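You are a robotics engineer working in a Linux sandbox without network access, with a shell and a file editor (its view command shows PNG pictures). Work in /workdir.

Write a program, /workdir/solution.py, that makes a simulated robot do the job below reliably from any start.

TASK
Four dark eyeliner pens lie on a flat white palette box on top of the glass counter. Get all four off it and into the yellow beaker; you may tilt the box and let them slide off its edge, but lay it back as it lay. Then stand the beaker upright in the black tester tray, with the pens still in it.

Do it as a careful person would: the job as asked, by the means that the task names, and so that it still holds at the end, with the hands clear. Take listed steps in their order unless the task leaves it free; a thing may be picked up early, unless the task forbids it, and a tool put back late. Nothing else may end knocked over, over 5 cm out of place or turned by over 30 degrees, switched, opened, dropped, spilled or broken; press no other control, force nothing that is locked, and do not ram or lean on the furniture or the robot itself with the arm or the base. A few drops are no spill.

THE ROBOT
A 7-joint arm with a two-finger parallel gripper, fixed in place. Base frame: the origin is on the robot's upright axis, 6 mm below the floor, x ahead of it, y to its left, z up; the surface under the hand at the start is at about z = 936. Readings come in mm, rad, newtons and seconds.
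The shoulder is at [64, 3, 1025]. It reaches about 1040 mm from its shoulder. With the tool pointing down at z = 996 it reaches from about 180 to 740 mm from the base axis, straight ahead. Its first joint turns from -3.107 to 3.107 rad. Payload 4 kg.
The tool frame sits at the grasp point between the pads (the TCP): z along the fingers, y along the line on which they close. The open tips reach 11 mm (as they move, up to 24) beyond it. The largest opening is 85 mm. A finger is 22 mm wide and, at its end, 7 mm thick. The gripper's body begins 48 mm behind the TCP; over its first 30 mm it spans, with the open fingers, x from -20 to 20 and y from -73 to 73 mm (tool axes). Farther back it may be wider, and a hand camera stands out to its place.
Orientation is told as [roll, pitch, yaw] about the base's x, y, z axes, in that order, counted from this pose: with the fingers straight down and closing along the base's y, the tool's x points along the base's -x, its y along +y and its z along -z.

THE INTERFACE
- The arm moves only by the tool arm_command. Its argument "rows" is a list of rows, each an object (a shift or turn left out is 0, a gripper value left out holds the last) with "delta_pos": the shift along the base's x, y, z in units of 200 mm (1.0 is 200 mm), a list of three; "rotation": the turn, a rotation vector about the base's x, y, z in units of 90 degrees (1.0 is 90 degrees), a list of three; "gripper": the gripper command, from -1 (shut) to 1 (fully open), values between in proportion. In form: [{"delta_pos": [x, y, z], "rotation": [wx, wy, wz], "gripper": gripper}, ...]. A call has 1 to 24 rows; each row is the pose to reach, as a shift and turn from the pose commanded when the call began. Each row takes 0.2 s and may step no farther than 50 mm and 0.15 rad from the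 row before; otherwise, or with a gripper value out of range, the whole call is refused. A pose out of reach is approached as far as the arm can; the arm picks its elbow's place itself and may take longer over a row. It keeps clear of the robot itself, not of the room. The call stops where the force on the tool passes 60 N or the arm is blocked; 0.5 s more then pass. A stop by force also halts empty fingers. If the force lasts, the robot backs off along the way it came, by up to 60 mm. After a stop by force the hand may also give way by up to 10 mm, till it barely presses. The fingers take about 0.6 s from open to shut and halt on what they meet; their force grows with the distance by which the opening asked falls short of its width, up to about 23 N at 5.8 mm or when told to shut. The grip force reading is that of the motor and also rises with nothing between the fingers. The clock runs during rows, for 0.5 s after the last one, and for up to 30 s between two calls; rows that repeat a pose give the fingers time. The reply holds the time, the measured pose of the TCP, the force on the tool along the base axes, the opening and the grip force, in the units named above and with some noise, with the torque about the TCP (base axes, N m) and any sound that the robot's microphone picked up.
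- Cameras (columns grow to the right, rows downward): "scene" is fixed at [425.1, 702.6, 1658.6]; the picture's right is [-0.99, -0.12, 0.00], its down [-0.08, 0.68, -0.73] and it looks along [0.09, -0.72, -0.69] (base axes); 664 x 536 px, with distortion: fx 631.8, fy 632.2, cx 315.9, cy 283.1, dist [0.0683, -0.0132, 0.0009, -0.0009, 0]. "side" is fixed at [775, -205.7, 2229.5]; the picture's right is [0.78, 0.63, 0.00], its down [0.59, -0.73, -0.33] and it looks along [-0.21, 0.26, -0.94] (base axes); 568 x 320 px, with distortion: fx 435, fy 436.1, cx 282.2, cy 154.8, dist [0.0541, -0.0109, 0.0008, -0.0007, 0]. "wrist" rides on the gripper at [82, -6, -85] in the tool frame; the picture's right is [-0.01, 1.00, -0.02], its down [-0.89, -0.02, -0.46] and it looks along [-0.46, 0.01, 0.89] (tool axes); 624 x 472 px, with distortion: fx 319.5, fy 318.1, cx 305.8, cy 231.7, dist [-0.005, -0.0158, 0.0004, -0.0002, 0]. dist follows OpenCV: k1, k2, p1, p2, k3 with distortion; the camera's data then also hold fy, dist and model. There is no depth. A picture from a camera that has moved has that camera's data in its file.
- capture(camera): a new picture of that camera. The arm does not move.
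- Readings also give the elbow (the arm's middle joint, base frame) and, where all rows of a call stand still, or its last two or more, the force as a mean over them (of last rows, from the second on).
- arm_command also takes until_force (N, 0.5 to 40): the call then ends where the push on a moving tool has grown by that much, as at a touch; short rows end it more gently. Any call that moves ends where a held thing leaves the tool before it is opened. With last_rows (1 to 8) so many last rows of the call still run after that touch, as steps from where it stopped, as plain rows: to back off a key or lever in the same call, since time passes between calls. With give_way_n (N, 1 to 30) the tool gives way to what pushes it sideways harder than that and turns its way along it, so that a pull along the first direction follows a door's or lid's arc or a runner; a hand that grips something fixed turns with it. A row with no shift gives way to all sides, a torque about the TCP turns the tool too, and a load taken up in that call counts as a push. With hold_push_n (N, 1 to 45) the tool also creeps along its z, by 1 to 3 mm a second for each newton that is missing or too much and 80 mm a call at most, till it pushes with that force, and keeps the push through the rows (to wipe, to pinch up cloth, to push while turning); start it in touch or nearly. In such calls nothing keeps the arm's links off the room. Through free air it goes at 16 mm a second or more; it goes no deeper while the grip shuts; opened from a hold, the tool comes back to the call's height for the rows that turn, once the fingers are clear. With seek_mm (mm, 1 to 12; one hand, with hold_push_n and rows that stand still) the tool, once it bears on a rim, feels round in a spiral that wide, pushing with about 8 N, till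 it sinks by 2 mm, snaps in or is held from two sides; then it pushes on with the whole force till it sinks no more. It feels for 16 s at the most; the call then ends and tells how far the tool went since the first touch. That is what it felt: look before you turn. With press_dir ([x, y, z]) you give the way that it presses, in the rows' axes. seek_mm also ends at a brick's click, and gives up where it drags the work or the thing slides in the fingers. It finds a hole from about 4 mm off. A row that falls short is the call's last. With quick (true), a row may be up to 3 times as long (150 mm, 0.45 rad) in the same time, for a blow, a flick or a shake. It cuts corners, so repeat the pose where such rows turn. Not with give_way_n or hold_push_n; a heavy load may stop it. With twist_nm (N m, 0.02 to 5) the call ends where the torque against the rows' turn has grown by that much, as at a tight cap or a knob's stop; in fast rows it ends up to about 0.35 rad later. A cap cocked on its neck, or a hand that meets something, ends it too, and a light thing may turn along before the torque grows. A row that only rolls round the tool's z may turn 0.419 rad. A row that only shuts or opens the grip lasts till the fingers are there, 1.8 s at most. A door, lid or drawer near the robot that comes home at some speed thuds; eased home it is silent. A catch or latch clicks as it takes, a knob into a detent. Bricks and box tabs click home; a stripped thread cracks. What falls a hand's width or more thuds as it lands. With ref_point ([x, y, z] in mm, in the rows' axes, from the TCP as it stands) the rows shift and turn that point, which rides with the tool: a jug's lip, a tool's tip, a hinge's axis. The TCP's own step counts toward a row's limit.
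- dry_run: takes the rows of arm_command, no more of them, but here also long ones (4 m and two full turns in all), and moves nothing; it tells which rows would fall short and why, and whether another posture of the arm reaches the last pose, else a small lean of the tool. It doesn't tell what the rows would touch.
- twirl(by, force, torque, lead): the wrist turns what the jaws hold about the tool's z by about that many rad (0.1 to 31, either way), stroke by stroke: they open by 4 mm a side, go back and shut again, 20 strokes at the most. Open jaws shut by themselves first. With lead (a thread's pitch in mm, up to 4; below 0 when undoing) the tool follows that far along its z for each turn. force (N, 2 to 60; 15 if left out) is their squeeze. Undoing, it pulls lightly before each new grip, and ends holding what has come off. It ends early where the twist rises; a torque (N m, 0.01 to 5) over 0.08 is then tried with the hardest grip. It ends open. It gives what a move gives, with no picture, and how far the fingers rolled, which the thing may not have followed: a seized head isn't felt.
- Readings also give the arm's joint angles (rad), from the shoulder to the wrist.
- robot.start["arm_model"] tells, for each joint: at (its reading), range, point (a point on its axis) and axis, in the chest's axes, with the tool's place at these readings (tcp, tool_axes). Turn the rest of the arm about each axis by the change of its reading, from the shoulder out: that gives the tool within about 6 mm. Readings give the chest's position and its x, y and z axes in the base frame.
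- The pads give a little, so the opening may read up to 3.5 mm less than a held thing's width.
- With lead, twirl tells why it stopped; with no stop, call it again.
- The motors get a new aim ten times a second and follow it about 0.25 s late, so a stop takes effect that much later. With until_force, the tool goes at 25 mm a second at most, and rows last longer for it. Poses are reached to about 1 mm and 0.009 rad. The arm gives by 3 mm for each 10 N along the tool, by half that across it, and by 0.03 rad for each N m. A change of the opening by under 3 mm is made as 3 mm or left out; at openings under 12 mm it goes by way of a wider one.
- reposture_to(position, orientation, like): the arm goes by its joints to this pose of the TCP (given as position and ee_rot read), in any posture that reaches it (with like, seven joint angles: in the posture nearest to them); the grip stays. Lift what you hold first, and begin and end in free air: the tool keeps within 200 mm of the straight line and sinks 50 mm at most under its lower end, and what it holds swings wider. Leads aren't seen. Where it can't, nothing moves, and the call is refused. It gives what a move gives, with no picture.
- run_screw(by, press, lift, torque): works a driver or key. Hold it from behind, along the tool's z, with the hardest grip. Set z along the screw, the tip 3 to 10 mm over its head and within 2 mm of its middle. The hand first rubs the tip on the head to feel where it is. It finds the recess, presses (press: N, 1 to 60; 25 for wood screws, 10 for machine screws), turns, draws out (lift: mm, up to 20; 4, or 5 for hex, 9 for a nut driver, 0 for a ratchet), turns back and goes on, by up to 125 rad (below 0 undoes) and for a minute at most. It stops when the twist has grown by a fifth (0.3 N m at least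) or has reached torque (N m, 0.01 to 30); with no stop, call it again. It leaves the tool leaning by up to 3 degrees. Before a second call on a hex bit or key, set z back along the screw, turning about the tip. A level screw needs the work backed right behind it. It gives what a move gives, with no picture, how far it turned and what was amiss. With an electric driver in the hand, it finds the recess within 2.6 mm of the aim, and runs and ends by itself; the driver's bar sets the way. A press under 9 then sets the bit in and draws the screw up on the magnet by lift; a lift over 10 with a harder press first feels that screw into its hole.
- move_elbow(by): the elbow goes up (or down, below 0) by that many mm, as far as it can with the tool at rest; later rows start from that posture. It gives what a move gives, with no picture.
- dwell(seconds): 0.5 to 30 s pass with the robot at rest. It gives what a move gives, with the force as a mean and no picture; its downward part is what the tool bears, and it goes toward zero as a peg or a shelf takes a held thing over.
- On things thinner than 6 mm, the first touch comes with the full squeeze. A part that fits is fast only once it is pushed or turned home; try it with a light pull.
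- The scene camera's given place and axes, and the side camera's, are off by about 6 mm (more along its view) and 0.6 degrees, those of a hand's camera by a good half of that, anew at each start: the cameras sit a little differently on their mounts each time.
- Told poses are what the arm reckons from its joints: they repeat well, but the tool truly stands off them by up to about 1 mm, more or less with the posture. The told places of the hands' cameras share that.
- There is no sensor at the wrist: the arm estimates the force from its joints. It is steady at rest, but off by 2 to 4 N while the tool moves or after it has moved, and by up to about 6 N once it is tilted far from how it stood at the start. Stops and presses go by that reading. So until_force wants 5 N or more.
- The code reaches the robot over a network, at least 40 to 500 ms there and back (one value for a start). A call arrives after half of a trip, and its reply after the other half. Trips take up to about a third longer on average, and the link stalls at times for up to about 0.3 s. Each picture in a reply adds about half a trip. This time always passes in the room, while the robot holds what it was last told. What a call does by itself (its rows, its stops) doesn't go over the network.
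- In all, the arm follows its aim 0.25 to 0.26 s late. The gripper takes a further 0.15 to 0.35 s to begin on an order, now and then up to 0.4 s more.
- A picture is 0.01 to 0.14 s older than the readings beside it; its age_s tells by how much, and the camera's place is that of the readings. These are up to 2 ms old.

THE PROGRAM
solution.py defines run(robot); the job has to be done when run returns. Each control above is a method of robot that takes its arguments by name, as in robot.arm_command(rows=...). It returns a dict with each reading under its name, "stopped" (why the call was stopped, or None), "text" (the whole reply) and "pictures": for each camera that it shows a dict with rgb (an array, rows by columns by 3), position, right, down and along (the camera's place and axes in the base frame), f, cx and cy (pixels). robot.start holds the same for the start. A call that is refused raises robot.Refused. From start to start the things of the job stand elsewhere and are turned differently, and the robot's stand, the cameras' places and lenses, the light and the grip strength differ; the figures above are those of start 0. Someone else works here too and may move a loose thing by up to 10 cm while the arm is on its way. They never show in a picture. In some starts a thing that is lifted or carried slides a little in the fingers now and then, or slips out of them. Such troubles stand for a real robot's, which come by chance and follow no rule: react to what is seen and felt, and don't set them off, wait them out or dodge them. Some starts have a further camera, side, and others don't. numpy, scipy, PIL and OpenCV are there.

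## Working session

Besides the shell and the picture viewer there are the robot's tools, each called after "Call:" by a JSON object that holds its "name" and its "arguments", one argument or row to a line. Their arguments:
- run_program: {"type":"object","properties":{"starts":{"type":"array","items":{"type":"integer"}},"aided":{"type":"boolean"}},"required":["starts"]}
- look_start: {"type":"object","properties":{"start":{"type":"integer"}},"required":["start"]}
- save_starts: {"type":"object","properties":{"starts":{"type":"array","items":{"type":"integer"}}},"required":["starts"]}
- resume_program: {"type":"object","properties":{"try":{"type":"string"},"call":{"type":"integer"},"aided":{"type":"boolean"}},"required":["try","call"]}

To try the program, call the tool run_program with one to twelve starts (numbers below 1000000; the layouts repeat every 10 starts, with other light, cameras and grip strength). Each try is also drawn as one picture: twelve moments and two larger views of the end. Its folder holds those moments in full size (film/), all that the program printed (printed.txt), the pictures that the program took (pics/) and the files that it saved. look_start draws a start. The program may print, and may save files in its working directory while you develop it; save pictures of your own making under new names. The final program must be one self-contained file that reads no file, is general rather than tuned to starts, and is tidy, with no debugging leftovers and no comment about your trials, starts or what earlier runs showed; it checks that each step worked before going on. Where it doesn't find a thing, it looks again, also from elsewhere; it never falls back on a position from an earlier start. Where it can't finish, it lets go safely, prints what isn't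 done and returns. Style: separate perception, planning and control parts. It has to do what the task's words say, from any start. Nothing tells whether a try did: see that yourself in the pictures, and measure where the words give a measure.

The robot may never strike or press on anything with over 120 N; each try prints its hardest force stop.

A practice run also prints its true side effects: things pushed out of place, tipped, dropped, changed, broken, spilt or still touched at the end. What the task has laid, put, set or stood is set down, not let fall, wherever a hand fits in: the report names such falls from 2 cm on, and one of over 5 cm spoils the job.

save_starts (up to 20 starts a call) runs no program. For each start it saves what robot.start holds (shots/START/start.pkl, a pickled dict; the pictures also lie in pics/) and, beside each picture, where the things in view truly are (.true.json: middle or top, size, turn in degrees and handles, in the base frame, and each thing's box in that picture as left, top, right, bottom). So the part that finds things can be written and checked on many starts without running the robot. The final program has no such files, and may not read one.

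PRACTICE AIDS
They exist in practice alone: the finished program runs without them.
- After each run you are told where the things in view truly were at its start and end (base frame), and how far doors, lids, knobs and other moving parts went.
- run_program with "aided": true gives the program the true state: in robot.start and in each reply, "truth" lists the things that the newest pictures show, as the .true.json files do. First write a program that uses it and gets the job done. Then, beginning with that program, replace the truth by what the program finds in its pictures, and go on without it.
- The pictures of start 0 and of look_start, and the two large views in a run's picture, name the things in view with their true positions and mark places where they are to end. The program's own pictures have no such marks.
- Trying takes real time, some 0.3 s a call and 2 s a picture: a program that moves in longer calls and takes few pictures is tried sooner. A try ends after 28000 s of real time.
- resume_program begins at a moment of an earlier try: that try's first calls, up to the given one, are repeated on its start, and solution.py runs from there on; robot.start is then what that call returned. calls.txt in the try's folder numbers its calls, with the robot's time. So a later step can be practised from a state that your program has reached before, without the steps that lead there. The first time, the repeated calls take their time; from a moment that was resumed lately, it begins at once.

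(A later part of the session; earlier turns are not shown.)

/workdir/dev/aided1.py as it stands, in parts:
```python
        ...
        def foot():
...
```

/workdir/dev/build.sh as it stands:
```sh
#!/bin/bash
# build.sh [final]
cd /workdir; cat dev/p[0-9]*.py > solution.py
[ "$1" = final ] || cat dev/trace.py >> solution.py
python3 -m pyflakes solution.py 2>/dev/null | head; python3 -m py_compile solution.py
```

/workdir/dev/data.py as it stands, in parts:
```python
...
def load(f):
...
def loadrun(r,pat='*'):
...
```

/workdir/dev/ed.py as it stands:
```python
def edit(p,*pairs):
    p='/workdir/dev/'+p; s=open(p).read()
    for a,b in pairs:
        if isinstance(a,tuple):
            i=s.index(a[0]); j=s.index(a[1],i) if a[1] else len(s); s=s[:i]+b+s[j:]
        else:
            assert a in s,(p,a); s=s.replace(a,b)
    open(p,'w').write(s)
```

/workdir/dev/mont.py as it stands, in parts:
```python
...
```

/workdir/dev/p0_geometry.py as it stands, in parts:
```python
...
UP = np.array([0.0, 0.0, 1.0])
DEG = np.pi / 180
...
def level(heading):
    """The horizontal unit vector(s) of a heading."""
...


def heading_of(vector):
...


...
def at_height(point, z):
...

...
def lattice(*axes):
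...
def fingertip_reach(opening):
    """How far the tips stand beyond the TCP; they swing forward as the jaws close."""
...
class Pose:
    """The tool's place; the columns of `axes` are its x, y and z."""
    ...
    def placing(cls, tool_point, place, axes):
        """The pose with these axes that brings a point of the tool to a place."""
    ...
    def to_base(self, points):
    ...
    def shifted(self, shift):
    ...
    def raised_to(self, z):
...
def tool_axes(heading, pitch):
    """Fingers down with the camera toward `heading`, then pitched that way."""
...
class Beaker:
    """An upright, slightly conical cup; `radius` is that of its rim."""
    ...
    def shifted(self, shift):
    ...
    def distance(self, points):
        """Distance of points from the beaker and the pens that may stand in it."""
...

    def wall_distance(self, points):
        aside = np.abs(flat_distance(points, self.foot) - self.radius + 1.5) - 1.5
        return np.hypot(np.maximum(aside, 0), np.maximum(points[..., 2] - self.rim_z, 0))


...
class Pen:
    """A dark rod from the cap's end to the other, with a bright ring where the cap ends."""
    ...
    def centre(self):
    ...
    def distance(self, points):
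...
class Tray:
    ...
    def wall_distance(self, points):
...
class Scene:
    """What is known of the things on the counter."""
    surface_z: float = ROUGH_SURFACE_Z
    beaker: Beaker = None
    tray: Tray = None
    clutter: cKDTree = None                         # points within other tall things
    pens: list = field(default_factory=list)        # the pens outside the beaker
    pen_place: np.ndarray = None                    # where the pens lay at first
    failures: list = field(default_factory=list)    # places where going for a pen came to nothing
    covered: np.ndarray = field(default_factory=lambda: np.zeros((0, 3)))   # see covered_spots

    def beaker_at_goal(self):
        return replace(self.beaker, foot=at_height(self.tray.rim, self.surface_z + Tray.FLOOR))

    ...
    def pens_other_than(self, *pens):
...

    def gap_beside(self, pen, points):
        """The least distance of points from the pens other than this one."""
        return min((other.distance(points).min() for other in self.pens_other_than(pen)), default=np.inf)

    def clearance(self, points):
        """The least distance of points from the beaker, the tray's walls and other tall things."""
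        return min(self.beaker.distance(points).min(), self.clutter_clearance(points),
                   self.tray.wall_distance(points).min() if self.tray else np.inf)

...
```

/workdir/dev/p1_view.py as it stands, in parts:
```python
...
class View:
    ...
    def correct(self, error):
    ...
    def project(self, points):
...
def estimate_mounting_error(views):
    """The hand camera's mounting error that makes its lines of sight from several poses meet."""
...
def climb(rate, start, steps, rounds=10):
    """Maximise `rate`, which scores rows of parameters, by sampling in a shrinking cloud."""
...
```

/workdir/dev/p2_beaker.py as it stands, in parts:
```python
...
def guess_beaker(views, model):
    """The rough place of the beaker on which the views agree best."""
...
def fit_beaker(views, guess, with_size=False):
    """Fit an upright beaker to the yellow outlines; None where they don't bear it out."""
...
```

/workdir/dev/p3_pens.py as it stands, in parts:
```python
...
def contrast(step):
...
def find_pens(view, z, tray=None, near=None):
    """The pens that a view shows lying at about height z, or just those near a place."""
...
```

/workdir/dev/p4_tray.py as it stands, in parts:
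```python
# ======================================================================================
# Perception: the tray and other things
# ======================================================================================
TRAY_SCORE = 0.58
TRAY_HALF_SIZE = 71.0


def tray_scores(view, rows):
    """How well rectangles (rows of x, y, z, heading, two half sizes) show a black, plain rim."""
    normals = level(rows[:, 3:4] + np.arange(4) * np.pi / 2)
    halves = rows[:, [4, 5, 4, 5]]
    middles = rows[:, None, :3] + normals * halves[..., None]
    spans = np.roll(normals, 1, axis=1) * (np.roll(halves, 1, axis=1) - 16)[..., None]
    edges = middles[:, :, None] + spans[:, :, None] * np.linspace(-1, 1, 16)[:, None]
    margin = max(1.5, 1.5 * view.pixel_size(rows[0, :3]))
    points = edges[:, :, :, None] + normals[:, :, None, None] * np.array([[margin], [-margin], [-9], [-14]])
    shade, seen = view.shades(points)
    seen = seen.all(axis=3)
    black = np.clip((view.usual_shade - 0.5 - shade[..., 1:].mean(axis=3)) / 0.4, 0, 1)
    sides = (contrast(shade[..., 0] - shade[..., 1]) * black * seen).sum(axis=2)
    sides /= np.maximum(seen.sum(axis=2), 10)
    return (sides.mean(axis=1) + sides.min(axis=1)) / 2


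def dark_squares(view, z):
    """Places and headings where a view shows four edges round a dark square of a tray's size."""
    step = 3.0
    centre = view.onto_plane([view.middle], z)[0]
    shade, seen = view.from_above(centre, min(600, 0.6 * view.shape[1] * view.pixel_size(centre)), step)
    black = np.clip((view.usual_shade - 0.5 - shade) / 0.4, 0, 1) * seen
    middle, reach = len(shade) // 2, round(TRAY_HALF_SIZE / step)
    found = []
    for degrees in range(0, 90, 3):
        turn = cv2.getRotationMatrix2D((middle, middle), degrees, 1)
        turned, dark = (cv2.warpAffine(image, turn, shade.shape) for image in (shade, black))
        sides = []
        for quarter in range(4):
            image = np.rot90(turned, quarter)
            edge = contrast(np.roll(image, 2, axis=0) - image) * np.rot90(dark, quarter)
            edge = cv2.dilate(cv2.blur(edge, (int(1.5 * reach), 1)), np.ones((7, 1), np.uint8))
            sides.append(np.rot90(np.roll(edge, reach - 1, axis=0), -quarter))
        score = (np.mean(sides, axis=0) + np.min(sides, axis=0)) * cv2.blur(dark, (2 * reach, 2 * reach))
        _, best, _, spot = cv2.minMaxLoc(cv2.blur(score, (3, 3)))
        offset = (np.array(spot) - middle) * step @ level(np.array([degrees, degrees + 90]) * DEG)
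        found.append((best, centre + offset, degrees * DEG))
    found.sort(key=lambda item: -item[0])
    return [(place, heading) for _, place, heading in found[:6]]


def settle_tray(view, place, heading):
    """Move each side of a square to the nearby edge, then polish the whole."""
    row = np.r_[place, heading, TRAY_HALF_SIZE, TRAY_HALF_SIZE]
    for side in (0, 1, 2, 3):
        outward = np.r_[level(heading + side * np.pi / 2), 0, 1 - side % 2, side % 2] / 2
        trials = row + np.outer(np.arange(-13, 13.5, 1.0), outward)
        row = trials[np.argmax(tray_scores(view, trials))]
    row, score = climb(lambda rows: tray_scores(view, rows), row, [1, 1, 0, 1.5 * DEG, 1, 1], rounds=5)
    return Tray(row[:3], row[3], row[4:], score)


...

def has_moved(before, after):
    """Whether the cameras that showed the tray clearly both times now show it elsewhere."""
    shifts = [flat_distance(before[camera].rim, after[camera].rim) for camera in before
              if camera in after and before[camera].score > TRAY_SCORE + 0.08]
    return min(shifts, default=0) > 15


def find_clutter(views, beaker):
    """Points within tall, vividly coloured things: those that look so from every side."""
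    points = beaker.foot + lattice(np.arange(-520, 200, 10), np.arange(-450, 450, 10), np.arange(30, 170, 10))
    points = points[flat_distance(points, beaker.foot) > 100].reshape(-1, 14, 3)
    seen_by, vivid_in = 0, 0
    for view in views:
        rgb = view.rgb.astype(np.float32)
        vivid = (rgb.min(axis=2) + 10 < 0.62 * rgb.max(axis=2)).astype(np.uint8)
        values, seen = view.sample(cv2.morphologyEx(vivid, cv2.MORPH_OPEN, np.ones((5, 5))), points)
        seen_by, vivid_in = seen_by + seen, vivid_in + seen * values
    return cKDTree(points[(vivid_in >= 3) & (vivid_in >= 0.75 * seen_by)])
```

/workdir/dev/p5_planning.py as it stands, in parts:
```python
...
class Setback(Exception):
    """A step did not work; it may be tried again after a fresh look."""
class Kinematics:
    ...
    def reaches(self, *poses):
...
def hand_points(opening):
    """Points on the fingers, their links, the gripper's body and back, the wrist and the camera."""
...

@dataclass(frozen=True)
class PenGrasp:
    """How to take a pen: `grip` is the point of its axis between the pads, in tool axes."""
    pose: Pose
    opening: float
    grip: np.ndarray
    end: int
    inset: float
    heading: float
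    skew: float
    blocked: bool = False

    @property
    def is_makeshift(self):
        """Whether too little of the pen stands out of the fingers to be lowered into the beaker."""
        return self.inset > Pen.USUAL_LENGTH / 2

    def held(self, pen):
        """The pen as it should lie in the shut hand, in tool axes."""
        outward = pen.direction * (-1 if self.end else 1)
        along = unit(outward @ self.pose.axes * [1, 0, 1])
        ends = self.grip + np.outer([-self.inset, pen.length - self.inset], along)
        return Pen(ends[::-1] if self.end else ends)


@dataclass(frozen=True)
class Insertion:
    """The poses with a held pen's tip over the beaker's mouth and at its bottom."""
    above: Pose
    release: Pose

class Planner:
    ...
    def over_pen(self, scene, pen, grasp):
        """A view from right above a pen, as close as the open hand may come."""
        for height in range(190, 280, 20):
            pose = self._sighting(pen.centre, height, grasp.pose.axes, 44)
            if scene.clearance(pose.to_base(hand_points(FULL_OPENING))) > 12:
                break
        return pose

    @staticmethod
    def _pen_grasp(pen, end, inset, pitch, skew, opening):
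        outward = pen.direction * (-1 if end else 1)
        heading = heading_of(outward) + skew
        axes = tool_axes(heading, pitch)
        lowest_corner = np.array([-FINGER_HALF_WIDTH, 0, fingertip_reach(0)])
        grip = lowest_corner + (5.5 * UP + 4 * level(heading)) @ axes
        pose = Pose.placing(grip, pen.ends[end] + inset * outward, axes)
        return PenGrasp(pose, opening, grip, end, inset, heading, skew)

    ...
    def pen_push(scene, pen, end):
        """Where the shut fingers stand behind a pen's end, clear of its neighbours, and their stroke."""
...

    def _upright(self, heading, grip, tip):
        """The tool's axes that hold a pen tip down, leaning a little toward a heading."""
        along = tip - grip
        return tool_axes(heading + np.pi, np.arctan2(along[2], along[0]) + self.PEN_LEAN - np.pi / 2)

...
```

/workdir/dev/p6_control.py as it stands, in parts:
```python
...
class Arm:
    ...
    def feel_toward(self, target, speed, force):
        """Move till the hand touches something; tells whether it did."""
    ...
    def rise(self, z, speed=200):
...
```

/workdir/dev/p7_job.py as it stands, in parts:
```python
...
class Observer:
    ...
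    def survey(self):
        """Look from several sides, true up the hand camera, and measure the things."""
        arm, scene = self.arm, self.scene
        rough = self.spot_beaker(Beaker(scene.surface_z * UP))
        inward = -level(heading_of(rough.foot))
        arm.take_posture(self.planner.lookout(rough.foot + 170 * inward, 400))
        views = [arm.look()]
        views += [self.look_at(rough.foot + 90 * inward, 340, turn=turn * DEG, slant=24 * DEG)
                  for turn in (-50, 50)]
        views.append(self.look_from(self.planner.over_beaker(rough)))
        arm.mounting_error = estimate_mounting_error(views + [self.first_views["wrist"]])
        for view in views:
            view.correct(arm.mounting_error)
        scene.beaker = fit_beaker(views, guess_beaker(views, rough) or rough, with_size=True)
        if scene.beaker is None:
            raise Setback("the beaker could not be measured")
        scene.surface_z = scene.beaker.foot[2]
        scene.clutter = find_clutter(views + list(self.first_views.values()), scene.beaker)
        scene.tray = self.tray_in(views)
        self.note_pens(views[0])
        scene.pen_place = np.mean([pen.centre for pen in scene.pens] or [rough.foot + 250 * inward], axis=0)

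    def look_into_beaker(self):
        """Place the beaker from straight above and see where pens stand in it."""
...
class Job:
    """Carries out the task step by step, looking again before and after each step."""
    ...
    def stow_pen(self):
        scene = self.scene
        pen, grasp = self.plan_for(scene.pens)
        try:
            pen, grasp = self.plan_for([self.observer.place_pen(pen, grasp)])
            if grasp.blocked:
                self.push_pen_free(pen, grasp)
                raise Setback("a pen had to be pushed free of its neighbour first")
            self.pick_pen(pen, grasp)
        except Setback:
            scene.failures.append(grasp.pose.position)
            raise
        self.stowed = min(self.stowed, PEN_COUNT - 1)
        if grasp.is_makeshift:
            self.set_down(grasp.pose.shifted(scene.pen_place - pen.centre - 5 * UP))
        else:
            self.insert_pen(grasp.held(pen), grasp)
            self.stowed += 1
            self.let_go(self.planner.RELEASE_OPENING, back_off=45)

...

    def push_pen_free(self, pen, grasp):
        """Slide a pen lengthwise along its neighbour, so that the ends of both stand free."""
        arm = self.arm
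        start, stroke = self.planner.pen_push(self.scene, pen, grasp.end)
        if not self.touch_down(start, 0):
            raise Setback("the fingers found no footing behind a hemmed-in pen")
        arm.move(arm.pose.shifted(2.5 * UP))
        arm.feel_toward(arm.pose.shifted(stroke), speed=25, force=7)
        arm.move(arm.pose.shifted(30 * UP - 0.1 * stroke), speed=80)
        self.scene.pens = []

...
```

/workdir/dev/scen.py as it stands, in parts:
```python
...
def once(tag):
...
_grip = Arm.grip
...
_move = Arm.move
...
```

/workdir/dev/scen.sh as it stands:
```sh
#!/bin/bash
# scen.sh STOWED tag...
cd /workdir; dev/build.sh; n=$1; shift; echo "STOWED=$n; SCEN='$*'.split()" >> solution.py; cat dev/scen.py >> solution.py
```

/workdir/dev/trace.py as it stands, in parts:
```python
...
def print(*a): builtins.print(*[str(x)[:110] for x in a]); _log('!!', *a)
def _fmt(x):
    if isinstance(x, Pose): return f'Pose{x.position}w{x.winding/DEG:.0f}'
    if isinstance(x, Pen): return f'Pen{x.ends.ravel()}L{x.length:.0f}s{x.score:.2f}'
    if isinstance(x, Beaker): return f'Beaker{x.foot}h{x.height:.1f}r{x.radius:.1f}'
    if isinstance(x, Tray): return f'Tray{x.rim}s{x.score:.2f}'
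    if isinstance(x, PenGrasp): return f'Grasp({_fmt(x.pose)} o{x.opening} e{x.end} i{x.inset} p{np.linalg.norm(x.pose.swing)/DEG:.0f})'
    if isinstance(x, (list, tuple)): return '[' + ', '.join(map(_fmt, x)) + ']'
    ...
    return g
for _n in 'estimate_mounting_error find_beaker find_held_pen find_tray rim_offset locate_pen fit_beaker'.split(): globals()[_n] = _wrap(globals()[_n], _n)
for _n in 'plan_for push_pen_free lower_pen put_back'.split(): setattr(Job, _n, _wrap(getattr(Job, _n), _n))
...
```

```bash
cd /workdir && cp -r dev /tmp/dev_021 && python3 - <<'E'
exec(open('/workdir/dev/ed.py').read())
edit('p0_geometry.py',
(('@dataclass(frozen=True)\nclass Tray:','    def wall_distance(self, points):\n        aside = np.abs(self.outside'),
'''@dataclass(frozen=True)
class Rectangle:
    """The level top of a box or a tray, placed by the middle of its rim."""
    rim: np.ndarray
    heading: float
    half_sizes: np.ndarray
    score: float = 0.0

    def outside(self, points):
        """How far points lie outside the rim, seen from above; negative within."""
        local = (points - self.rim) @ level([self.heading, self.heading + np.pi / 2]).T
        return (np.abs(local) - self.half_sizes).max(axis=-1)


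class Box(Rectangle):
    """The flat white box; the pens lie along its length."""
    USUAL_HALF_SIZES = np.array([96.0, 76.0])
    HEIGHT = 16.0
    IS_DARK = False


class Tray(Rectangle):
    """The shallow black tray."""
    USUAL_HALF_SIZES = np.array([71.0, 71.0])
    DEPTH = 28.0
    FLOOR = 4.0
    WALL = 7.0
    IS_DARK = True

'''),
('''    tray: Tray = None
''','''    box: Box = None
    tray: Tray = None
'''),
(('    def gap_beside','    def clearance'),
'''    def gap_beside(self, pen, points):
        """The least distance of points from a pen's neighbours: other pens, and the box if it lies off it."""
        gaps = [other.distance(points).min() for other in self.pens_other_than(pen)]
        if self.box is not None and pen.centre[2] < self.box.rim[2] - 2 and self.box.outside(pen.centre) > 0:
            gaps.append(self.box.outside(points).min() - 1.5)
        return min(gaps, default=np.inf)

'''))
edit('p4_tray.py',
('# Perception: the tray and other things','# Perception: the tray, the box and other things'),
('TRAY_HALF_SIZE = 71.0\n','BOX_SCORE = 0.3\n'),
('''def tray_scores(view, rows):
    """How well rectangles (rows of x, y, z, heading, two half sizes) show a black, plain rim."""''',
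'''def rim_scores(view, rows, is_dark):
    """How well rectangles (rows of x, y, z, heading, two half sizes) show a black rim, or a bright one."""'''),
('''    black = np.clip((view.usual_shade - 0.5 - shade[..., 1:].mean(axis=3)) / 0.4, 0, 1)
    sides = (contrast(shade[..., 0] - shade[..., 1]) * black * seen).sum(axis=2)
''','''    weight = blackness(view, shade[..., 1:].mean(axis=3)) if is_dark else -1
    sides = (contrast(shade[..., 0] - shade[..., 1]) * weight * seen).sum(axis=2)
'''),
('def rim_scores(','''def blackness(view, shade):
    return np.clip((view.usual_shade - 0.5 - shade) / 0.4, 0, 1)


def rim_scores('''),
('black = np.clip((view.usual_shade - 0.5 - shade) / 0.4, 0, 1) * seen','black = blackness(view, shade) * seen'),
('round(TRAY_HALF_SIZE / step)','round(Tray.USUAL_HALF_SIZES[0] / step)'),
(('def settle_tray','def has_moved'),
'''def settle_rim(view, guess, play):
    """Move each side of a rectangle by up to `play` to the nearby edge, then polish the whole."""
    def rate(rows):
        return rim_scores(view, rows, guess.IS_DARK)

    row = np.r_[guess.rim, guess.heading, guess.half_sizes]
    for side in (0, 1, 2, 3):
        outward = np.r_[level(guess.heading + side * np.pi / 2), 0, 1 - side % 2, side % 2] / 2
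        trials = row + np.outer(np.arange(-play, play + 1), outward)
        row = trials[np.argmax(rate(trials))]
    row, score = climb(rate, row, [1, 1, 0, 1.5 * DEG, 1, 1], rounds=5)
    return replace(guess, rim=row[:3], heading=row[3], half_sizes=row[4:], score=score)


def clearest(things, least_score):
    good = [thing for thing in things if thing.score > least_score]
    return max(good, key=lambda thing: thing.score, default=None)


def find_tray(view, z):
    """The tray in one view, with its rim taken to lie at height z."""
    guesses = [Tray(place, heading, Tray.USUAL_HALF_SIZES) for place, heading in dark_squares(view, z)
               if 250 < np.hypot(*place[:2]) < 900]
    return clearest([settle_rim(view, guess, 13) for guess in guesses], TRAY_SCORE)


def find_box(view, pens, place, z):
    """The box under the pens round a place, with its top taken to lie at height z."""
    guesses = [Box(at_height(place, z), heading_of(pen.direction), Box.USUAL_HALF_SIZES) for pen in pens]
    return clearest([settle_rim(view, guess, 18) for guess in guesses], BOX_SCORE)


'''))
edit('p7_job.py',
('''or [rough.foot + 250 * inward], axis=0)
''','''or [rough.foot + 250 * inward], axis=0)
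        scene.box = find_box(views[0], scene.pens, scene.pen_place, scene.surface_z + Box.HEIGHT)
'''),
('self.push_pen_free(pen, grasp)','self.push_pen_free(pen)'),
('''    def push_pen_free(self, pen, grasp):
        """Slide a pen lengthwise along its neighbour, so that the ends of both stand free."""''',
'''    def push_pen_free(self, pen):
        """Slide a pen lengthwise along what it lies against, till one of its ends stands free."""'''),
('pen_push(self.scene, pen, grasp.end)','pen_push(self.scene, pen)'),
('a pen had to be pushed free of its neighbour first','a hemmed-in pen had to be pushed free first'))
edit('p5_planning.py',
(('    @staticmethod\n    def pen_push','    def _upright'),
'''    def pen_push(self, scene, pen):
        """Where the shut fingers stand behind a pen, and the stroke that gets its other end into the open."""
        options = []
        for end, side, length, turn in itertools.product((0, 1), (0, -4, 4), (48, 68, 88), (0, np.pi)):
            heading = heading_of(pen.ends[1 - end] - pen.ends[end])
            ahead, aside = level([heading, heading + np.pi / 2])
            lane = pen.ends[end] + side * aside + np.outer(np.linspace(0, length, 6) - 18, ahead)
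            front = pen.ends[1 - end] + np.outer([length - 21, length - 7], ahead)
            start = Pose.placing((fingertip_reach(0) - pen.radius) * UP, lane[0], tool_axes(heading + turn, 0))
            hand = start.to_base(hand_points(0))
            room = scene.clearance(np.vstack([hand, hand + length * ahead, front]))
            cost = (0.05 * length + 0.2 * abs(side) + abs(start.winding) + max(0, 12 - room, 12 - 3 * room)
                    + 3 * max(0, 10 - scene.gap_beside(pen, lane)) + max(0, 20 - scene.gap_beside(pen, front)))
            options.append((cost, start, length * ahead))
        for _, start, stroke in sorted(options, key=lambda option: option[0]):
            if self.kinematics.reaches(start, start.shifted(stroke)):
                return start, stroke
        raise Setback("a hemmed-in pen is out of reach")

'''))
E
cat > dev/t_box.py <<'E'
exec(open('/workdir/dev/data.py').read())
import re
BOX=pickle.load(open('dev/box.pkl','rb')); out=[]
for r in sorted(glob.glob('runs/0[01][079]_*')+glob.glob('runs/021*')+glob.glob('runs/013*')):
    k=int(r.split('start')[1])%10; L=open(r+'/log.txt').read()
    V=loadrun(r,'survey')[:4]; e=estimate_mounting_error(V); [v.correct(e) for v in V]
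    b=fit_beaker(V,guess_beaker(V,Beaker(930*UP)),True); z=b.foot[2]
    pens=[p for p in find_pens(V[0],z+18) if p.score>.6]; t0=time.time()
    box=find_box(V[0],pens,np.mean([p.centre for p in pens],0),z+16); t=BOX[k]
    if box is None: print(r,len(pens),None); continue
    ax=level(np.array([0,90,180,270])*DEG+t['yaw']*DEG); mids=np.array(t['centre'])+ax*np.array([t['size'][0],t['size'][2]]*2)[:,None]/2
    out.append(np.r_[len(pens),box.score,-box.outside(mids),z-t['foot_top_z'][0],time.time()-t0])
    if np.abs(out[-1][2:6]).max()>3.5 or box.score<.45 or len(pens)!=4: print(r,out[-1],round(box.score,2))
np.set_printoptions(precision=2); out=np.array(out); print(len(out)); print(out.min(0)); print(np.median(out,0)); print(out.max(0))
E
time python3 dev/t_box.py
```

```text
runs/007_start100 [ 4.   0.5 28.3 -0.2 -0.8 -1.   0.9  0.1] 0.51
runs/007_start101 [ 4.   0.4  0.7 -2.1 -1.5  0.9  2.3  0.1] 0.37
runs/007_start102 [ 4.   0.3 24.3 -0.8  1.3  0.8 -2.9  0.1] 0.34
runs/007_start103 [  4.    0.5 -14.2   0.3   0.4 -12.2  -3.7   0.1] 0.48
runs/007_start104 [  4.    0.4 -14.9  -1.4   0.3   1.4  -2.6   0.1] 0.42
runs/007_start105 4 None
runs/007_start106 4 None
runs/007_start108 [  4.    0.3  26.6   1.1  -0.3 -13.8  -3.5   0.1] 0.32
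runs/007_start109 [  4.    0.5  15.6  -0.8   1.3 -23.3   2.1   0.1] 0.47
runs/009_start105 4 None
runs/009_start109 [  4.    0.5  15.3  -0.3   1.5 -23.7   2.8   0.1] 0.47
runs/009_start110 [ 4.   0.5 25.6 -1.8  0.9  0.6  2.6  0.1] 0.48
runs/009_start111 [  4.    0.4 -14.9  -1.6   0.6  -0.9   0.8   0.1] 0.44
runs/009_start112 [ 4.   0.4 25.4 -1.5  0.4  2.6 -4.7  0.1] 0.43
runs/009_start113 [  4.    0.4  18.1   0.6   1.  -21.8  -2.9   0.1] 0.42
runs/009_start116 4 None
runs/009_start117 [ 4.   0.3 -0.3  0.3 -0.   0.3 -2.1  0.1] 0.33
runs/010_start114 [ 4.   0.4 23.1 -1.3  1.7  1.2 -2.4  0.1] 0.38
runs/010_start115 [  4.    0.5 -14.7   0.3  -0.4 -12.3  -3.2   0.1] 0.45
runs/010_start118 [ 4.   0.3 27.  -0.2 -0.9  1.  -4.7  0.1] 0.32
runs/010_start119 [  4.    0.5 -13.4   1.8  -0.5 -24.4   1.6   0.1] 0.48
runs/010_start120 [ 4.   0.4 -1.3 -1.6 -0.4 -0.2  3.4  0.1] 0.35
runs/010_start121 [ 4.   0.5 25.9 -1.2 -0.3  0.4  0.1  0.1] 0.48
runs/010_start122 [  4.    0.3  24.3  -0.9   0.7 -11.9  -3.3   0.1] 0.33
runs/010_start123 [  4.    0.5 -13.5   0.3   0.3 -12.   -5.1   0.1] 0.49
runs/010_start124 4 None
runs/010_start125 4 None
runs/010_start126 [  4.    0.3 -16.1   0.9   0.7 -12.3  -2.7   0.1] 0.33
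runs/010_start128 [  4.    0.4 -12.2  -1.   -1.  -10.   -4.4   0.1] 0.4
runs/013_start115 [  4.    0.4 -14.8  -0.6  -0.4   0.9  -3.3   0.1] 0.42
runs/013_start126 [  4.    0.3 -16.4   1.6   0.7 -12.6  -2.7   0.1] 0.34
runs/013_start129 [  4.    0.5  17.2   0.2   0.1 -16.    0.5   0.1] 0.49
runs/013_start132 4 None
runs/017_start41 [ 4.   0.5 22.5 -2.3  1.   0.   2.2  0.1] 0.53
runs/017_start43 [  4.    0.4 -15.6  -2.4   2.   -9.4  -4.2   0.1] 0.4
runs/017_start45 4 None
runs/017_start46 [  4.    0.5 -14.1   2.8  -0.9 -14.7  -4.2   0.1] 0.51
runs/019_start41 [ 4.   0.5 22.7 -1.9  1.1 -0.2  1.4  0.1] 0.54
runs/019_start43 [  4.    0.4 -15.8  -2.    1.7 -10.3  -3.5   0.1] 0.39
runs/019_start45 [ 4.   0.3  2.9 -0.9  0.4  1.8 -2.6  0.1] 0.31
runs/021_start133 [  4.    0.5  16.7  -1.1   2.2 -11.9  -2.4   0.1] 0.52
runs/021_start134 [ 4.   0.4 21.9 -0.5  1.8  0.3 -3.1  0.1] 0.39
runs/021_start135 4 None
runs/021_start136 [  4.    0.5  19.2  -0.8   0.7 -11.2  -4.2   0.1] 0.5
runs/021_start137 [ 4.   0.4 -0.   1.7  0.2 -0.8 -4.6  0.1] 0.36
runs/021_start138 4 None
runs/021_start139 [  4.    0.5  19.2  -0.6  -1.5 -14.9   3.3   0.1] 0.51
runs/021_start140 [ 4.   0.4 -1.3 -1.8  0.1  0.5  2.8  0.1] 0.4
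runs/021_start141 [  4.    0.6 -17.5  -2.6   2.3  -0.9   0.6   0.1] 0.58
runs/021_start142 [ 4.   0.5 24.7 -0.8  0.6  2.  -3.2  0.1] 0.47
42
[  4.     0.31 -17.55  -2.62  -1.54 -24.36  -5.07   0.07]
[ 4.    0.44  1.95 -0.78  0.39 -0.88 -2.63  0.08]
[ 4.    0.58 28.35  2.76  2.25  2.6   3.41  0.08]
real	2m3.215s
user	2m7.655s
sys	0m0.672s
```

```bash
cd /workdir && cat > /tmp/cache.py <<'E'
exec(open('/workdir/dev/data.py').read())
C={}
for r in sorted(glob.glob('runs/0[01][079]_*')+glob.glob('runs/021*')+glob.glob('runs/013*')):
    V=loadrun(r,'survey')[:4]; e=estimate_mounting_error(V); [v.correct(e) for v in V]
    b=fit_beaker(V,guess_beaker(V,Beaker(930*UP)),True); z=b.foot[2]
    C[r]=(e,z,[p.ends for p in find_pens(V[0],z+18) if p.score>.6])
pickle.dump(C,open('dev/survey.pkl','wb'))
ims=[]
for r in list(C)[:12]:
    e,z,P=C[r]; v=loadrun(r,'survey')[0].correct(e); p=Pen(P[0]); c=at_height(np.mean(P,(0,1)),z+16)
    t=np.arange(-150,150.); u=p.direction; w=np.cross(UP,u); pts=c+t[:,None,None]*u+t[None,:,None]*w
    ims.append(cv2.remap(v.rgb,v.project(pts).astype(np.float32),None,cv2.INTER_LINEAR))
cv2.imwrite('pics/m.png',np.vstack([np.hstack(ims[i:i+4]) for i in (0,4,8)])[...,::-1])
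E
python3 /tmp/cache.py
```

```text
(no output)
```

View /workdir/pics/m.png

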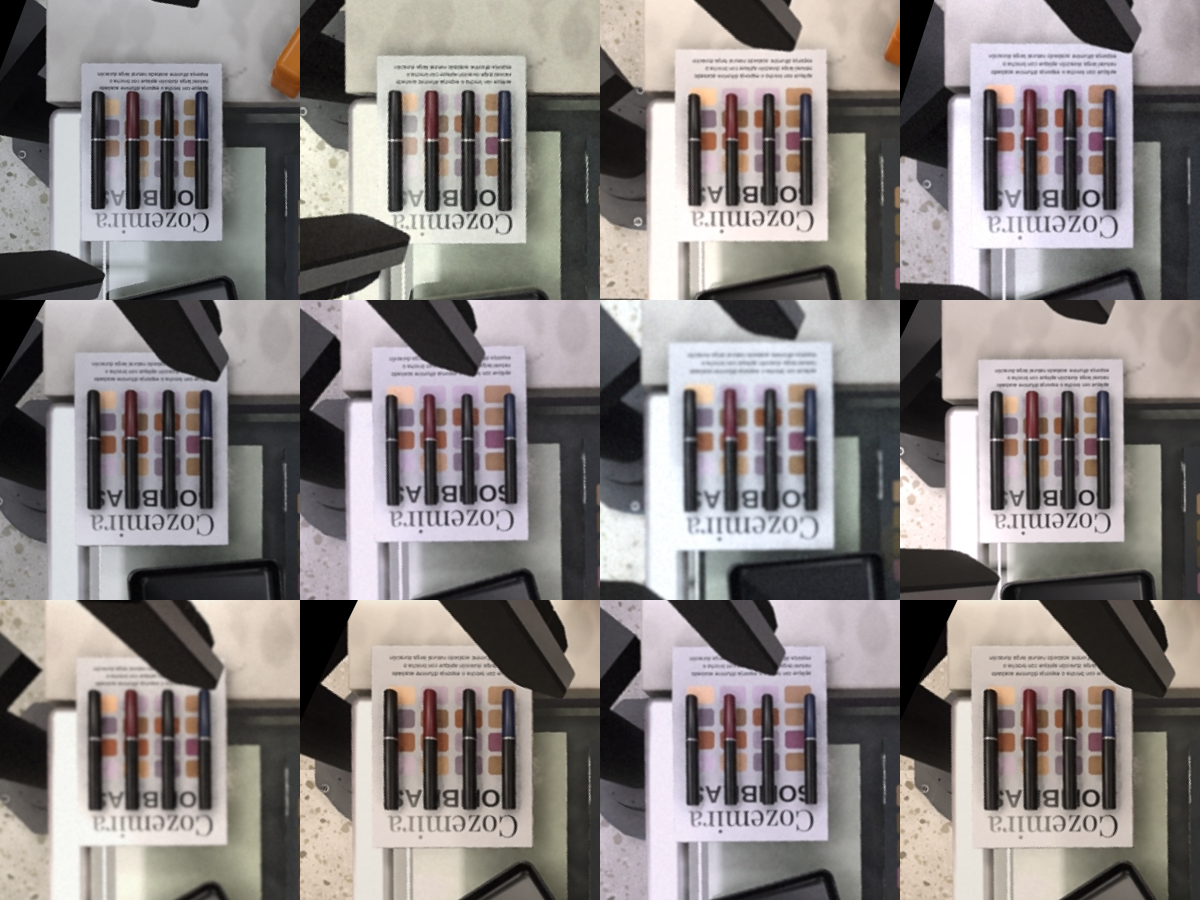

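```bash
cd /workdir && cp /tmp/dev_021/p4_tray.py dev/ && python3 - <<'E'
exec(open('/workdir/dev/ed.py').read())
edit('p0_geometry.py',('    IS_DARK = False\n',''),('    IS_DARK = True\n',''),('USUAL_HALF_SIZES = np.array([71.0, 71.0])','USUAL_HALF_SIZE = 71.0'))
edit('p4_tray.py',
('# Perception: the tray and other things','# Perception: the tray, the box and other things'),
('TRAY_HALF_SIZE = 71.0\n','BOX_SCORE = 0.2\n'),
('TRAY_HALF_SIZE','Tray.USUAL_HALF_SIZE'),
('''def tray_scores(view, rows):
    """How well rectangles (rows of x, y, z, heading, two half sizes) show a black, plain rim."""''',
'''def rim_shades(view, rows):
    """The shades just outside and within the sides of rectangles (rows of x, y, z, heading, half sizes)."""'''),
('''    seen = seen.all(axis=3)
''','''    return shade, seen.all(axis=3)


def tray_scores(view, rows):
    """How well rectangles show a black, plain rim."""
    shade, seen = rim_shades(view, rows)
'''),
('def find_clutter(','''def find_box(view, pens, z):
    """The box under a row of pens, with its top taken to lie at height z."""
    if not pens:
        return None
    middle = at_height(np.mean([pen.centre for pen in pens], axis=0), z)
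    heading = heading_of(sum(pen.direction * np.sign(pen.direction @ pens[0].direction) for pen in pens))
    trials = lattice(np.arange(-14, 15, 1.5), np.arange(-4.5, 5, 1.5), np.arange(0.9, 1.11, 0.015))
    rows = np.column_stack([middle + trials[:, :2] @ level([heading, heading + np.pi / 2]),
                            np.full(len(trials), heading), trials[:, 2:] * Box.USUAL_HALF_SIZES])
    shade, seen = rim_shades(view, rows)
    scores = (contrast(shade[..., 1] - shade[..., 0]) * seen).mean(axis=(1, 2))
    best = rows[np.argmax(scores)]
    return Box(best[:3], heading, best[4:], scores.max()) if scores.max() > BOX_SCORE else None


def find_clutter('''))
edit('p7_job.py',('find_box(views[0], scene.pens, scene.pen_place, ','find_box(views[0], scene.pens, '))
E
cat > dev/t_box.py <<'E'
exec(open('/workdir/dev/data.py').read())
BOX=pickle.load(open('dev/box.pkl','rb')); out=[]
for r,(e,z,P) in pickle.load(open('dev/survey.pkl','rb')).items():
    k=int(r.split('start')[1])%10; v=load(sorted(glob.glob(r+'/c*survey.pkl'))[0]).correct(e); pens=[Pen(p) for p in P]; t0=time.time()
    box=find_box(v,pens,z+16); t=BOX[k]
    if box is None: print(r,len(pens),None); continue
    ax=level(np.array([0,90,180,270])*DEG+t['yaw']*DEG); mids=np.array(t['centre'])+ax*np.array([t['size'][0],t['size'][2]]*2)[:,None]/2
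    out.append(np.r_[len(pens),box.score,-box.outside(mids),z-t['foot_top_z'][0],time.time()-t0])
    if np.abs(out[-1][2:6]).max()>3.5 or len(pens)!=4: print(r,out[-1],round(box.score,2))
np.set_printoptions(precision=2); out=np.array(out); print(len(out)); print(out.min(0)); print(np.median(out,0)); print(out.max(0))
E
time python3 dev/t_box.py
```

```text
runs/007_start105 [ 4.   0.3  4.1  0.1  0.2  5.6 -3.8  0. ] 0.32
runs/007_start108 [ 4.   0.3  7.6  1.  -0.5  7.9 -3.5  0. ] 0.25
runs/007_start109 [ 4.   0.3  3.6 -1.4  0.5  5.8  2.1  0. ] 0.27
runs/009_start109 [ 4.   0.3  3.6 -0.9  0.6  5.3  2.8  0. ] 0.27
runs/009_start116 [ 4.   0.4 -1.4 -3.1  3.6  5.5 -5.   0. ] 0.43
runs/010_start118 [ 4.   0.3  5.8 -0.8 -1.   6.8 -4.7  0. ] 0.3
runs/010_start122 [ 4.   0.3  5.6 -0.3  0.7  8.1 -3.3  0. ] 0.31
runs/010_start126 [  4.    0.4  -7.9   0.3  -1.4 -12.3  -2.7   0. ] 0.4
runs/013_start126 [  4.    0.4  -8.    0.3  -1.3 -12.3  -2.7   0. ] 0.4
runs/017_start43 [ 4.   0.4 -0.1 -2.4  2.   4.9 -4.2  0. ] 0.4
runs/019_start43 [ 4.   0.4  1.4 -1.9  0.5  4.4 -3.5  0. ] 0.39
runs/021_start136 [  4.    0.4  -7.8  -0.8  -1.4 -11.2  -4.2   0. ] 0.39
runs/021_start141 [ 4.   0.4 -3.6 -1.5  2.8 -0.3  0.6  0. ] 0.44
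52
[  4.     0.25  -7.99  -3.14  -1.73 -12.33  -5.07   0.04]
[ 4.    0.37  0.4  -0.55 -0.18  1.38 -2.77  0.04]
[4.   0.56 7.57 2.4  3.59 8.06 3.41 0.07]
real	0m2.850s
user	0m2.740s
sys	0m0.390s
```

```bash
cd /workdir && cat >> dev/scen.py <<'E'
_pp2 = Job.pick_pen
def _p2(self, pen, grasp):
    _pp2(self, pen, grasp); sc = self.scene; a = self.arm; bx = sc.box
    u = level(bx.heading); u = u * np.sign(u @ (sc.tray.rim - bx.rim)); w = np.cross(UP, u); z = sc.surface_z
    tn = max(level(sc.tray.heading + np.arange(4) * np.pi / 2), key=lambda n: n @ (bx.rim + 150 * w - sc.tray.rim))
    spots = dict(cross=(0, bx.rim + 15 * w + 20 * UP, heading_of(u) + 0.6), boxside=(0, at_height(bx.rim + (bx.half_sizes[1] + 9) * w, z + 24), heading_of(u)),
                 lean=(1, at_height(bx.rim + (bx.half_sizes[1] + 22) * w, z + 24), heading_of(u) + 0.7),
                 trayside=(2, at_height(sc.tray.rim + (sc.tray.half_sizes.mean() + 9) * tn + 35 * w - tn * (35 * w @ tn), z + 38), heading_of(np.cross(tn, UP))))
    for tag, (n, c, h) in spots.items():
        if self.stowed >= n and tag in SCEN[MODE()::2] and once(tag):
            p = Pose.placing(grasp.held(pen).centre, c, tool_axes(h, np.linalg.norm(grasp.pose.swing)))
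            _move(a, p.raised_to(z + 85)); a.feel_toward(p, 25, 5); _grip(a, 19); a.rise(self.observer.safe_z); _grip(a, 0); sc.pens = []
            raise Setback('scenario ' + tag)
def MODE(): return int(JOB.scene.beaker.foot[0] > 705)
Job.pick_pen = _p2
E
sed -i "s/for _n in 'estimate_mounting_error/for _n in 'find_box estimate_mounting_error/; s/if isinstance(x, Tray): return f'Tray/if isinstance(x, Rectangle): return f'Rect/" dev/trace.py
dev/scen.sh 0 cross boxside lean trayside; awk 'length>110 {print FILENAME": "FNR": "length}' dev/p[0-9]*.py
```

```text
dev/p5_planning.py: 205: 111
dev/p5_planning.py: 209: 111
```

Call:
{"name": "run_program", "arguments": {
  "starts": [40,46,47,49],
  "aided": true
}}

```text
start 40: the program ran to its end; ended at 434 s after 223 calls; force stops 0; side effects: none; picture: runs/022_start40/film.png
truly, at the start (base frame, mm): eyeliner middle [424.0, 133.0, 959.0], turned -141.0 degrees; staff beaker middle [713.0, 256.0, 983.0], turned -30.0 degrees; eyeliner middle [451.0, 154.0, 959.0], turned -141.0 degrees; eyeliner middle [477.0, 175.0, 958.0], turned -141.0 degrees; eyeliner middle [503.0, 196.0, 958.0], turned -141.0 degrees; tester tray top [609.0, 19.0, 940.0], turned -128.0 degrees; eyeshadow palette box middle [464.0, 164.0, 945.0], turned -141.0 degrees; price gun trigger middle [522.0, 349.0, 955.0], turned to -0.0 degrees (shut 0.0, open 16.0); price gun middle [518.0, 391.0, 994.0], turned -84.0 degrees; eyeshadow palette box middle [563.0, 88.0, 907.0], turned -141.0 degrees
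truly, at the end (base frame, mm): eyeliner middle [605.0, 37.0, 997.0], turned 76.0 degrees; staff beaker middle [600.0, 27.0, 986.0], turned -47.0 degrees; eyeliner middle [614.0, 24.0, 999.0], turned 99.0 degrees; eyeliner middle [607.0, 13.0, 1002.0], turned 103.0 degrees; eyeliner middle [564.0, 100.0, 943.0], turned -39.0 degrees; tester tray top [599.0, 27.0, 940.0], turned -129.0 degrees; black tester tray middle [599.0, 27.0, 950.0], turned -129.0 degrees; eyeshadow palette box middle [563.0, 88.0, 907.0], turned -141.0 degrees; eyeshadow palette box middle [465.0, 164.0, 945.0], turned -141.0 degrees; emery board middle [718.0, -50.0, 938.0], turned -135.0 degrees; emery board middle [725.0, -84.0, 940.0], turned -114.0 degrees; emery board middle [748.0, -62.0, 938.0], turned -138.0 degrees; emery board middle [744.0, -93.0, 940.0], turned -116.0 degrees; emery board middle [757.0, -79.0, 942.0], turned -141.0 degrees; emery board middle [758.0, -93.0, 938.0], turned -134.0 degrees; emery board middle [760.0, -107.0, 944.0], turned -111.0 degrees
truly, parts that move: price gun trigger turns from 0 (shut) to 16 (open) degrees: -0 at the start, -0 to -0 on the way, -0 at the end; brush drawer slides from 0 (shut) to 304 (open) mm: 0 at the start, 0 to 0 on the way, 0 at the end
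Setback: scenario boxside.
Setback: scenario trayside.
Setback: a hemmed-in pen had to be pushed free first.
Setback: the pen is not between the fingers.
Setback: the pen is not between the fingers.
Not done: only 3 of 4 pens are known to be in the beaker.

start 46: the program ran to its end; ended at 369 s after 193 calls; force stops 0; side effects: none; picture: runs/022_start46/film.png
truly, at the start (base frame, mm): eyeliner middle [375.0, 187.0, 953.0], turned -132.0 degrees; staff beaker middle [632.0, 305.0, 976.0], turned 37.0 degrees; eyeliner middle [401.0, 216.0, 953.0], turned -132.0 degrees; eyeliner middle [426.0, 245.0, 952.0], turned -132.0 degrees; eyeliner middle [452.0, 274.0, 952.0], turned -132.0 degrees; tester tray top [582.0, 158.0, 932.0], turned -127.0 degrees; eyeshadow palette box middle [409.0, 234.0, 937.0], turned -132.0 degrees; price gun trigger middle [360.0, 486.0, 947.0], turned to -0.0 degrees (shut 0.0, open 16.0); price gun middle [368.0, 528.0, 986.0], turned -101.0 degrees; brush drawer middle [221.0, 470.0, 797.0], slid to 0.0 (shut 0.0, open 304.0)
truly, at the end (base frame, mm): eyeliner middle [596.0, 165.0, 993.0], turned 122.0 degrees; staff beaker middle [583.0, 157.0, 980.0], turned 26.0 degrees; eyeliner middle [602.0, 147.0, 994.0], turned 15.0 degrees; eyeliner middle [585.0, 176.0, 993.0], turned 80.0 degrees; eyeliner middle [583.0, 160.0, 993.0], turned -12.0 degrees; black tester tray middle [582.0, 158.0, 942.0], turned -127.0 degrees; eyeshadow palette box middle [510.0, 185.0, 899.0], turned -132.0 degrees; eyeshadow palette box middle [409.0, 234.0, 937.0], turned -132.0 degrees; emery board middle [675.0, 58.0, 929.0], turned -107.0 degrees; emery board middle [702.0, 82.0, 929.0], turned -107.0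 degrees; emery board middle [698.0, 44.0, 931.0], turned -104.0 degrees; emery board middle [729.0, 54.0, 934.0], turned -131.0 degrees; emery board middle [719.0, 38.0, 931.0], turned -106.0 degrees; emery board middle [732.0, 40.0, 929.0], turned -124.0 degrees; eyeshadow palette box middle [629.0, 320.0, 898.0], turned -132.0 degrees; emery board middle [737.0, 27.0, 936.0], turned -101.0 degrees
truly, parts that move: price gun trigger turns from 0 (shut) to 16 (open) degrees: -0 at the start, -0 to -0 on the way, -0 at the end; brush drawer slides from 0 (shut) to 304 (open) mm: 0 at the start, 0 to 0 on the way, 0 at the end
Setback: scenario cross.
Setback: the hand met something on its way down to a pen.
Setback: the hand met something on its way down to a pen.
Setback: scenario lean.
Setback: a closer look showed no pen where one was expected.
Done: the pens are in the beaker, and the beaker stands in the tray.

start 47: the program ran to its end; ended at 352 s after 185 calls; force stops 0; side effects: none; picture: runs/022_start47/film.png
truly, at the start (base frame, mm): eyeliner middle [397.0, 126.0, 958.0], turned -137.0 degrees; staff beaker middle [659.0, 226.0, 978.0], turned 28.0 degrees; eyeliner middle [422.0, 149.0, 957.0], turned -137.0 degrees; eyeliner middle [448.0, 172.0, 957.0], turned -137.0 degrees; eyeliner middle [473.0, 196.0, 956.0], turned -137.0 degrees; tester tray top [586.0, 41.0, 938.0], turned -133.0 degrees; eyeshadow palette box middle [435.0, 161.0, 943.0], turned -137.0 degrees; price gun middle [444.0, 431.0, 992.0], turned -54.0 degrees; price gun trigger middle [469.0, 396.0, 953.0], turned to -0.0 degrees (shut 0.0, open 16.0); eyeshadow palette box middle [537.0, 93.0, 906.0], turned -137.0 degrees; black tester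 tray middle [586.0, 41.0, 948.0], turned -133.0 degrees
truly, at the end (base frame, mm): eyeliner middle [592.0, 42.0, 994.0], turned -15.0 degrees; staff beaker middle [586.0, 40.0, 982.0], turned 12.0 degrees; eyeliner middle [572.0, 20.0, 1000.0], turned 91.0 degrees; eyeliner middle [586.0, 22.0, 999.0], turned 104.0 degrees; eyeliner middle [594.0, 56.0, 998.0], turned -175.0 degrees; black tester tray middle [586.0, 41.0, 948.0], turned -133.0 degrees; eyeshadow palette box middle [537.0, 93.0, 906.0], turned -137.0 degrees; eyeshadow palette box middle [435.0, 161.0, 943.0], turned -137.0 degrees; emery board middle [714.0, -43.0, 935.0], turned -124.0 degrees; emery board middle [710.0, -68.0, 938.0], turned -110.0 degrees; emery board middle [729.0, -59.0, 935.0], turned -127.0 degrees; emery board middle [731.0, -75.0, 938.0], turned -112.0 degrees; emery board middle [743.0, -60.0, 940.0], turned -137.0 degrees; emery board middle [744.0, -74.0, 935.0], turned -130.0 degrees; emery board middle [748.0, -88.0, 943.0], turned -107.0 degrees; emery board middle [748.0, -87.0, 938.0], turned -115.0 degrees
truly, parts that move: price gun trigger turns from 0 (shut) to 16 (open) degrees: -0 at the start, -0 to -0 on the way, -0 at the end; brush drawer slides from 0 (shut) to 304 (open) mm: 0 at the start, 0 to 0 on the way, 0 at the end
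Setback: scenario cross.
Setback: the arm stopped in row 3: the held thing left the tool.
Setback: scenario lean.
Done: the pens are in the beaker, and the beaker stands in the tray.

start 49: the program ran to its end; ended at 509 s after 268 calls; force stops 0; side effects: none; picture: runs/022_start49/film.png
truly, at the start (base frame, mm): eyeliner middle [463.0, 142.0, 949.0], turned -137.0 degrees; staff beaker middle [815.0, 227.0, 969.0], turned 65.0 degrees; eyeliner middle [491.0, 168.0, 948.0], turned -137.0 degrees; eyeliner middle [519.0, 195.0, 948.0], turned -137.0 degrees; eyeliner middle [547.0, 221.0, 947.0], turned -137.0 degrees; tester tray top [682.0, 67.0, 928.0], turned -104.0 degrees; eyeshadow palette box middle [501.0, 186.0, 933.0], turned -137.0 degrees; eyeshadow palette box middle [597.0, 127.0, 895.0], turned -137.0 degrees; black tester tray middle [682.0, 67.0, 938.0], turned -104.0 degrees
truly, at the end (base frame, mm): eyeliner middle [692.0, 58.0, 990.0], turned -165.0 degrees; staff beaker middle [682.0, 68.0, 972.0], turned 56.0 degrees; eyeliner middle [684.0, 81.0, 987.0], turned 104.0 degrees; eyeliner middle [696.0, 72.0, 989.0], turned 115.0 degrees; eyeliner middle [487.0, 343.0, 930.0], turned -140.0 degrees; tester tray top [682.0, 67.0, 928.0], turned -104.0 degrees; black tester tray middle [682.0, 67.0, 938.0], turned -104.0 degrees; eyeshadow palette box middle [597.0, 127.0, 895.0], turned -137.0 degrees; emery board middle [777.0, -6.0, 925.0], turned -123.0 degrees; emery board middle [773.0, -31.0, 927.0], turned -109.0 degrees; emery board middle [791.0, -22.0, 925.0], turned -126.0 degrees; emery board middle [805.0, -23.0, 929.0], turned -136.0 degrees; emery board middle [794.0, -38.0, 927.0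], turned -111.0 degrees; eyeshadow palette box middle [500.0, 185.0, 933.0], turned -137.0 degrees; emery board middle [807.0, -37.0, 925.0], turned -129.0 degrees; emery board middle [811.0, -51.0, 932.0], turned -106.0 degrees
truly, parts that move: price gun trigger turns from 0 (shut) to 16 (open) degrees: -0 at the start, -0 to -0 on the way, -0 at the end; brush drawer slides from 0 (shut) to 304 (open) mm: 0 at the start, 0 to 0 on the way, 0 at the end
Setback: scenario boxside.
Setback: a hemmed-in pen had to be pushed free first.
Setback: scenario trayside.
Setback: the hand met something on its way down to a pen.
Setback: the hand met something on its way down to a pen.
Setback: the hand met something on its way down to a pen.
Setback: the hand met something on its way down to a pen.
Setback: a hemmed-in pen had to be pushed free first.
Setback: a closer look showed no pen where one was expected.
Not done: only 3 of 4 pens are known to be in the beaker.
```

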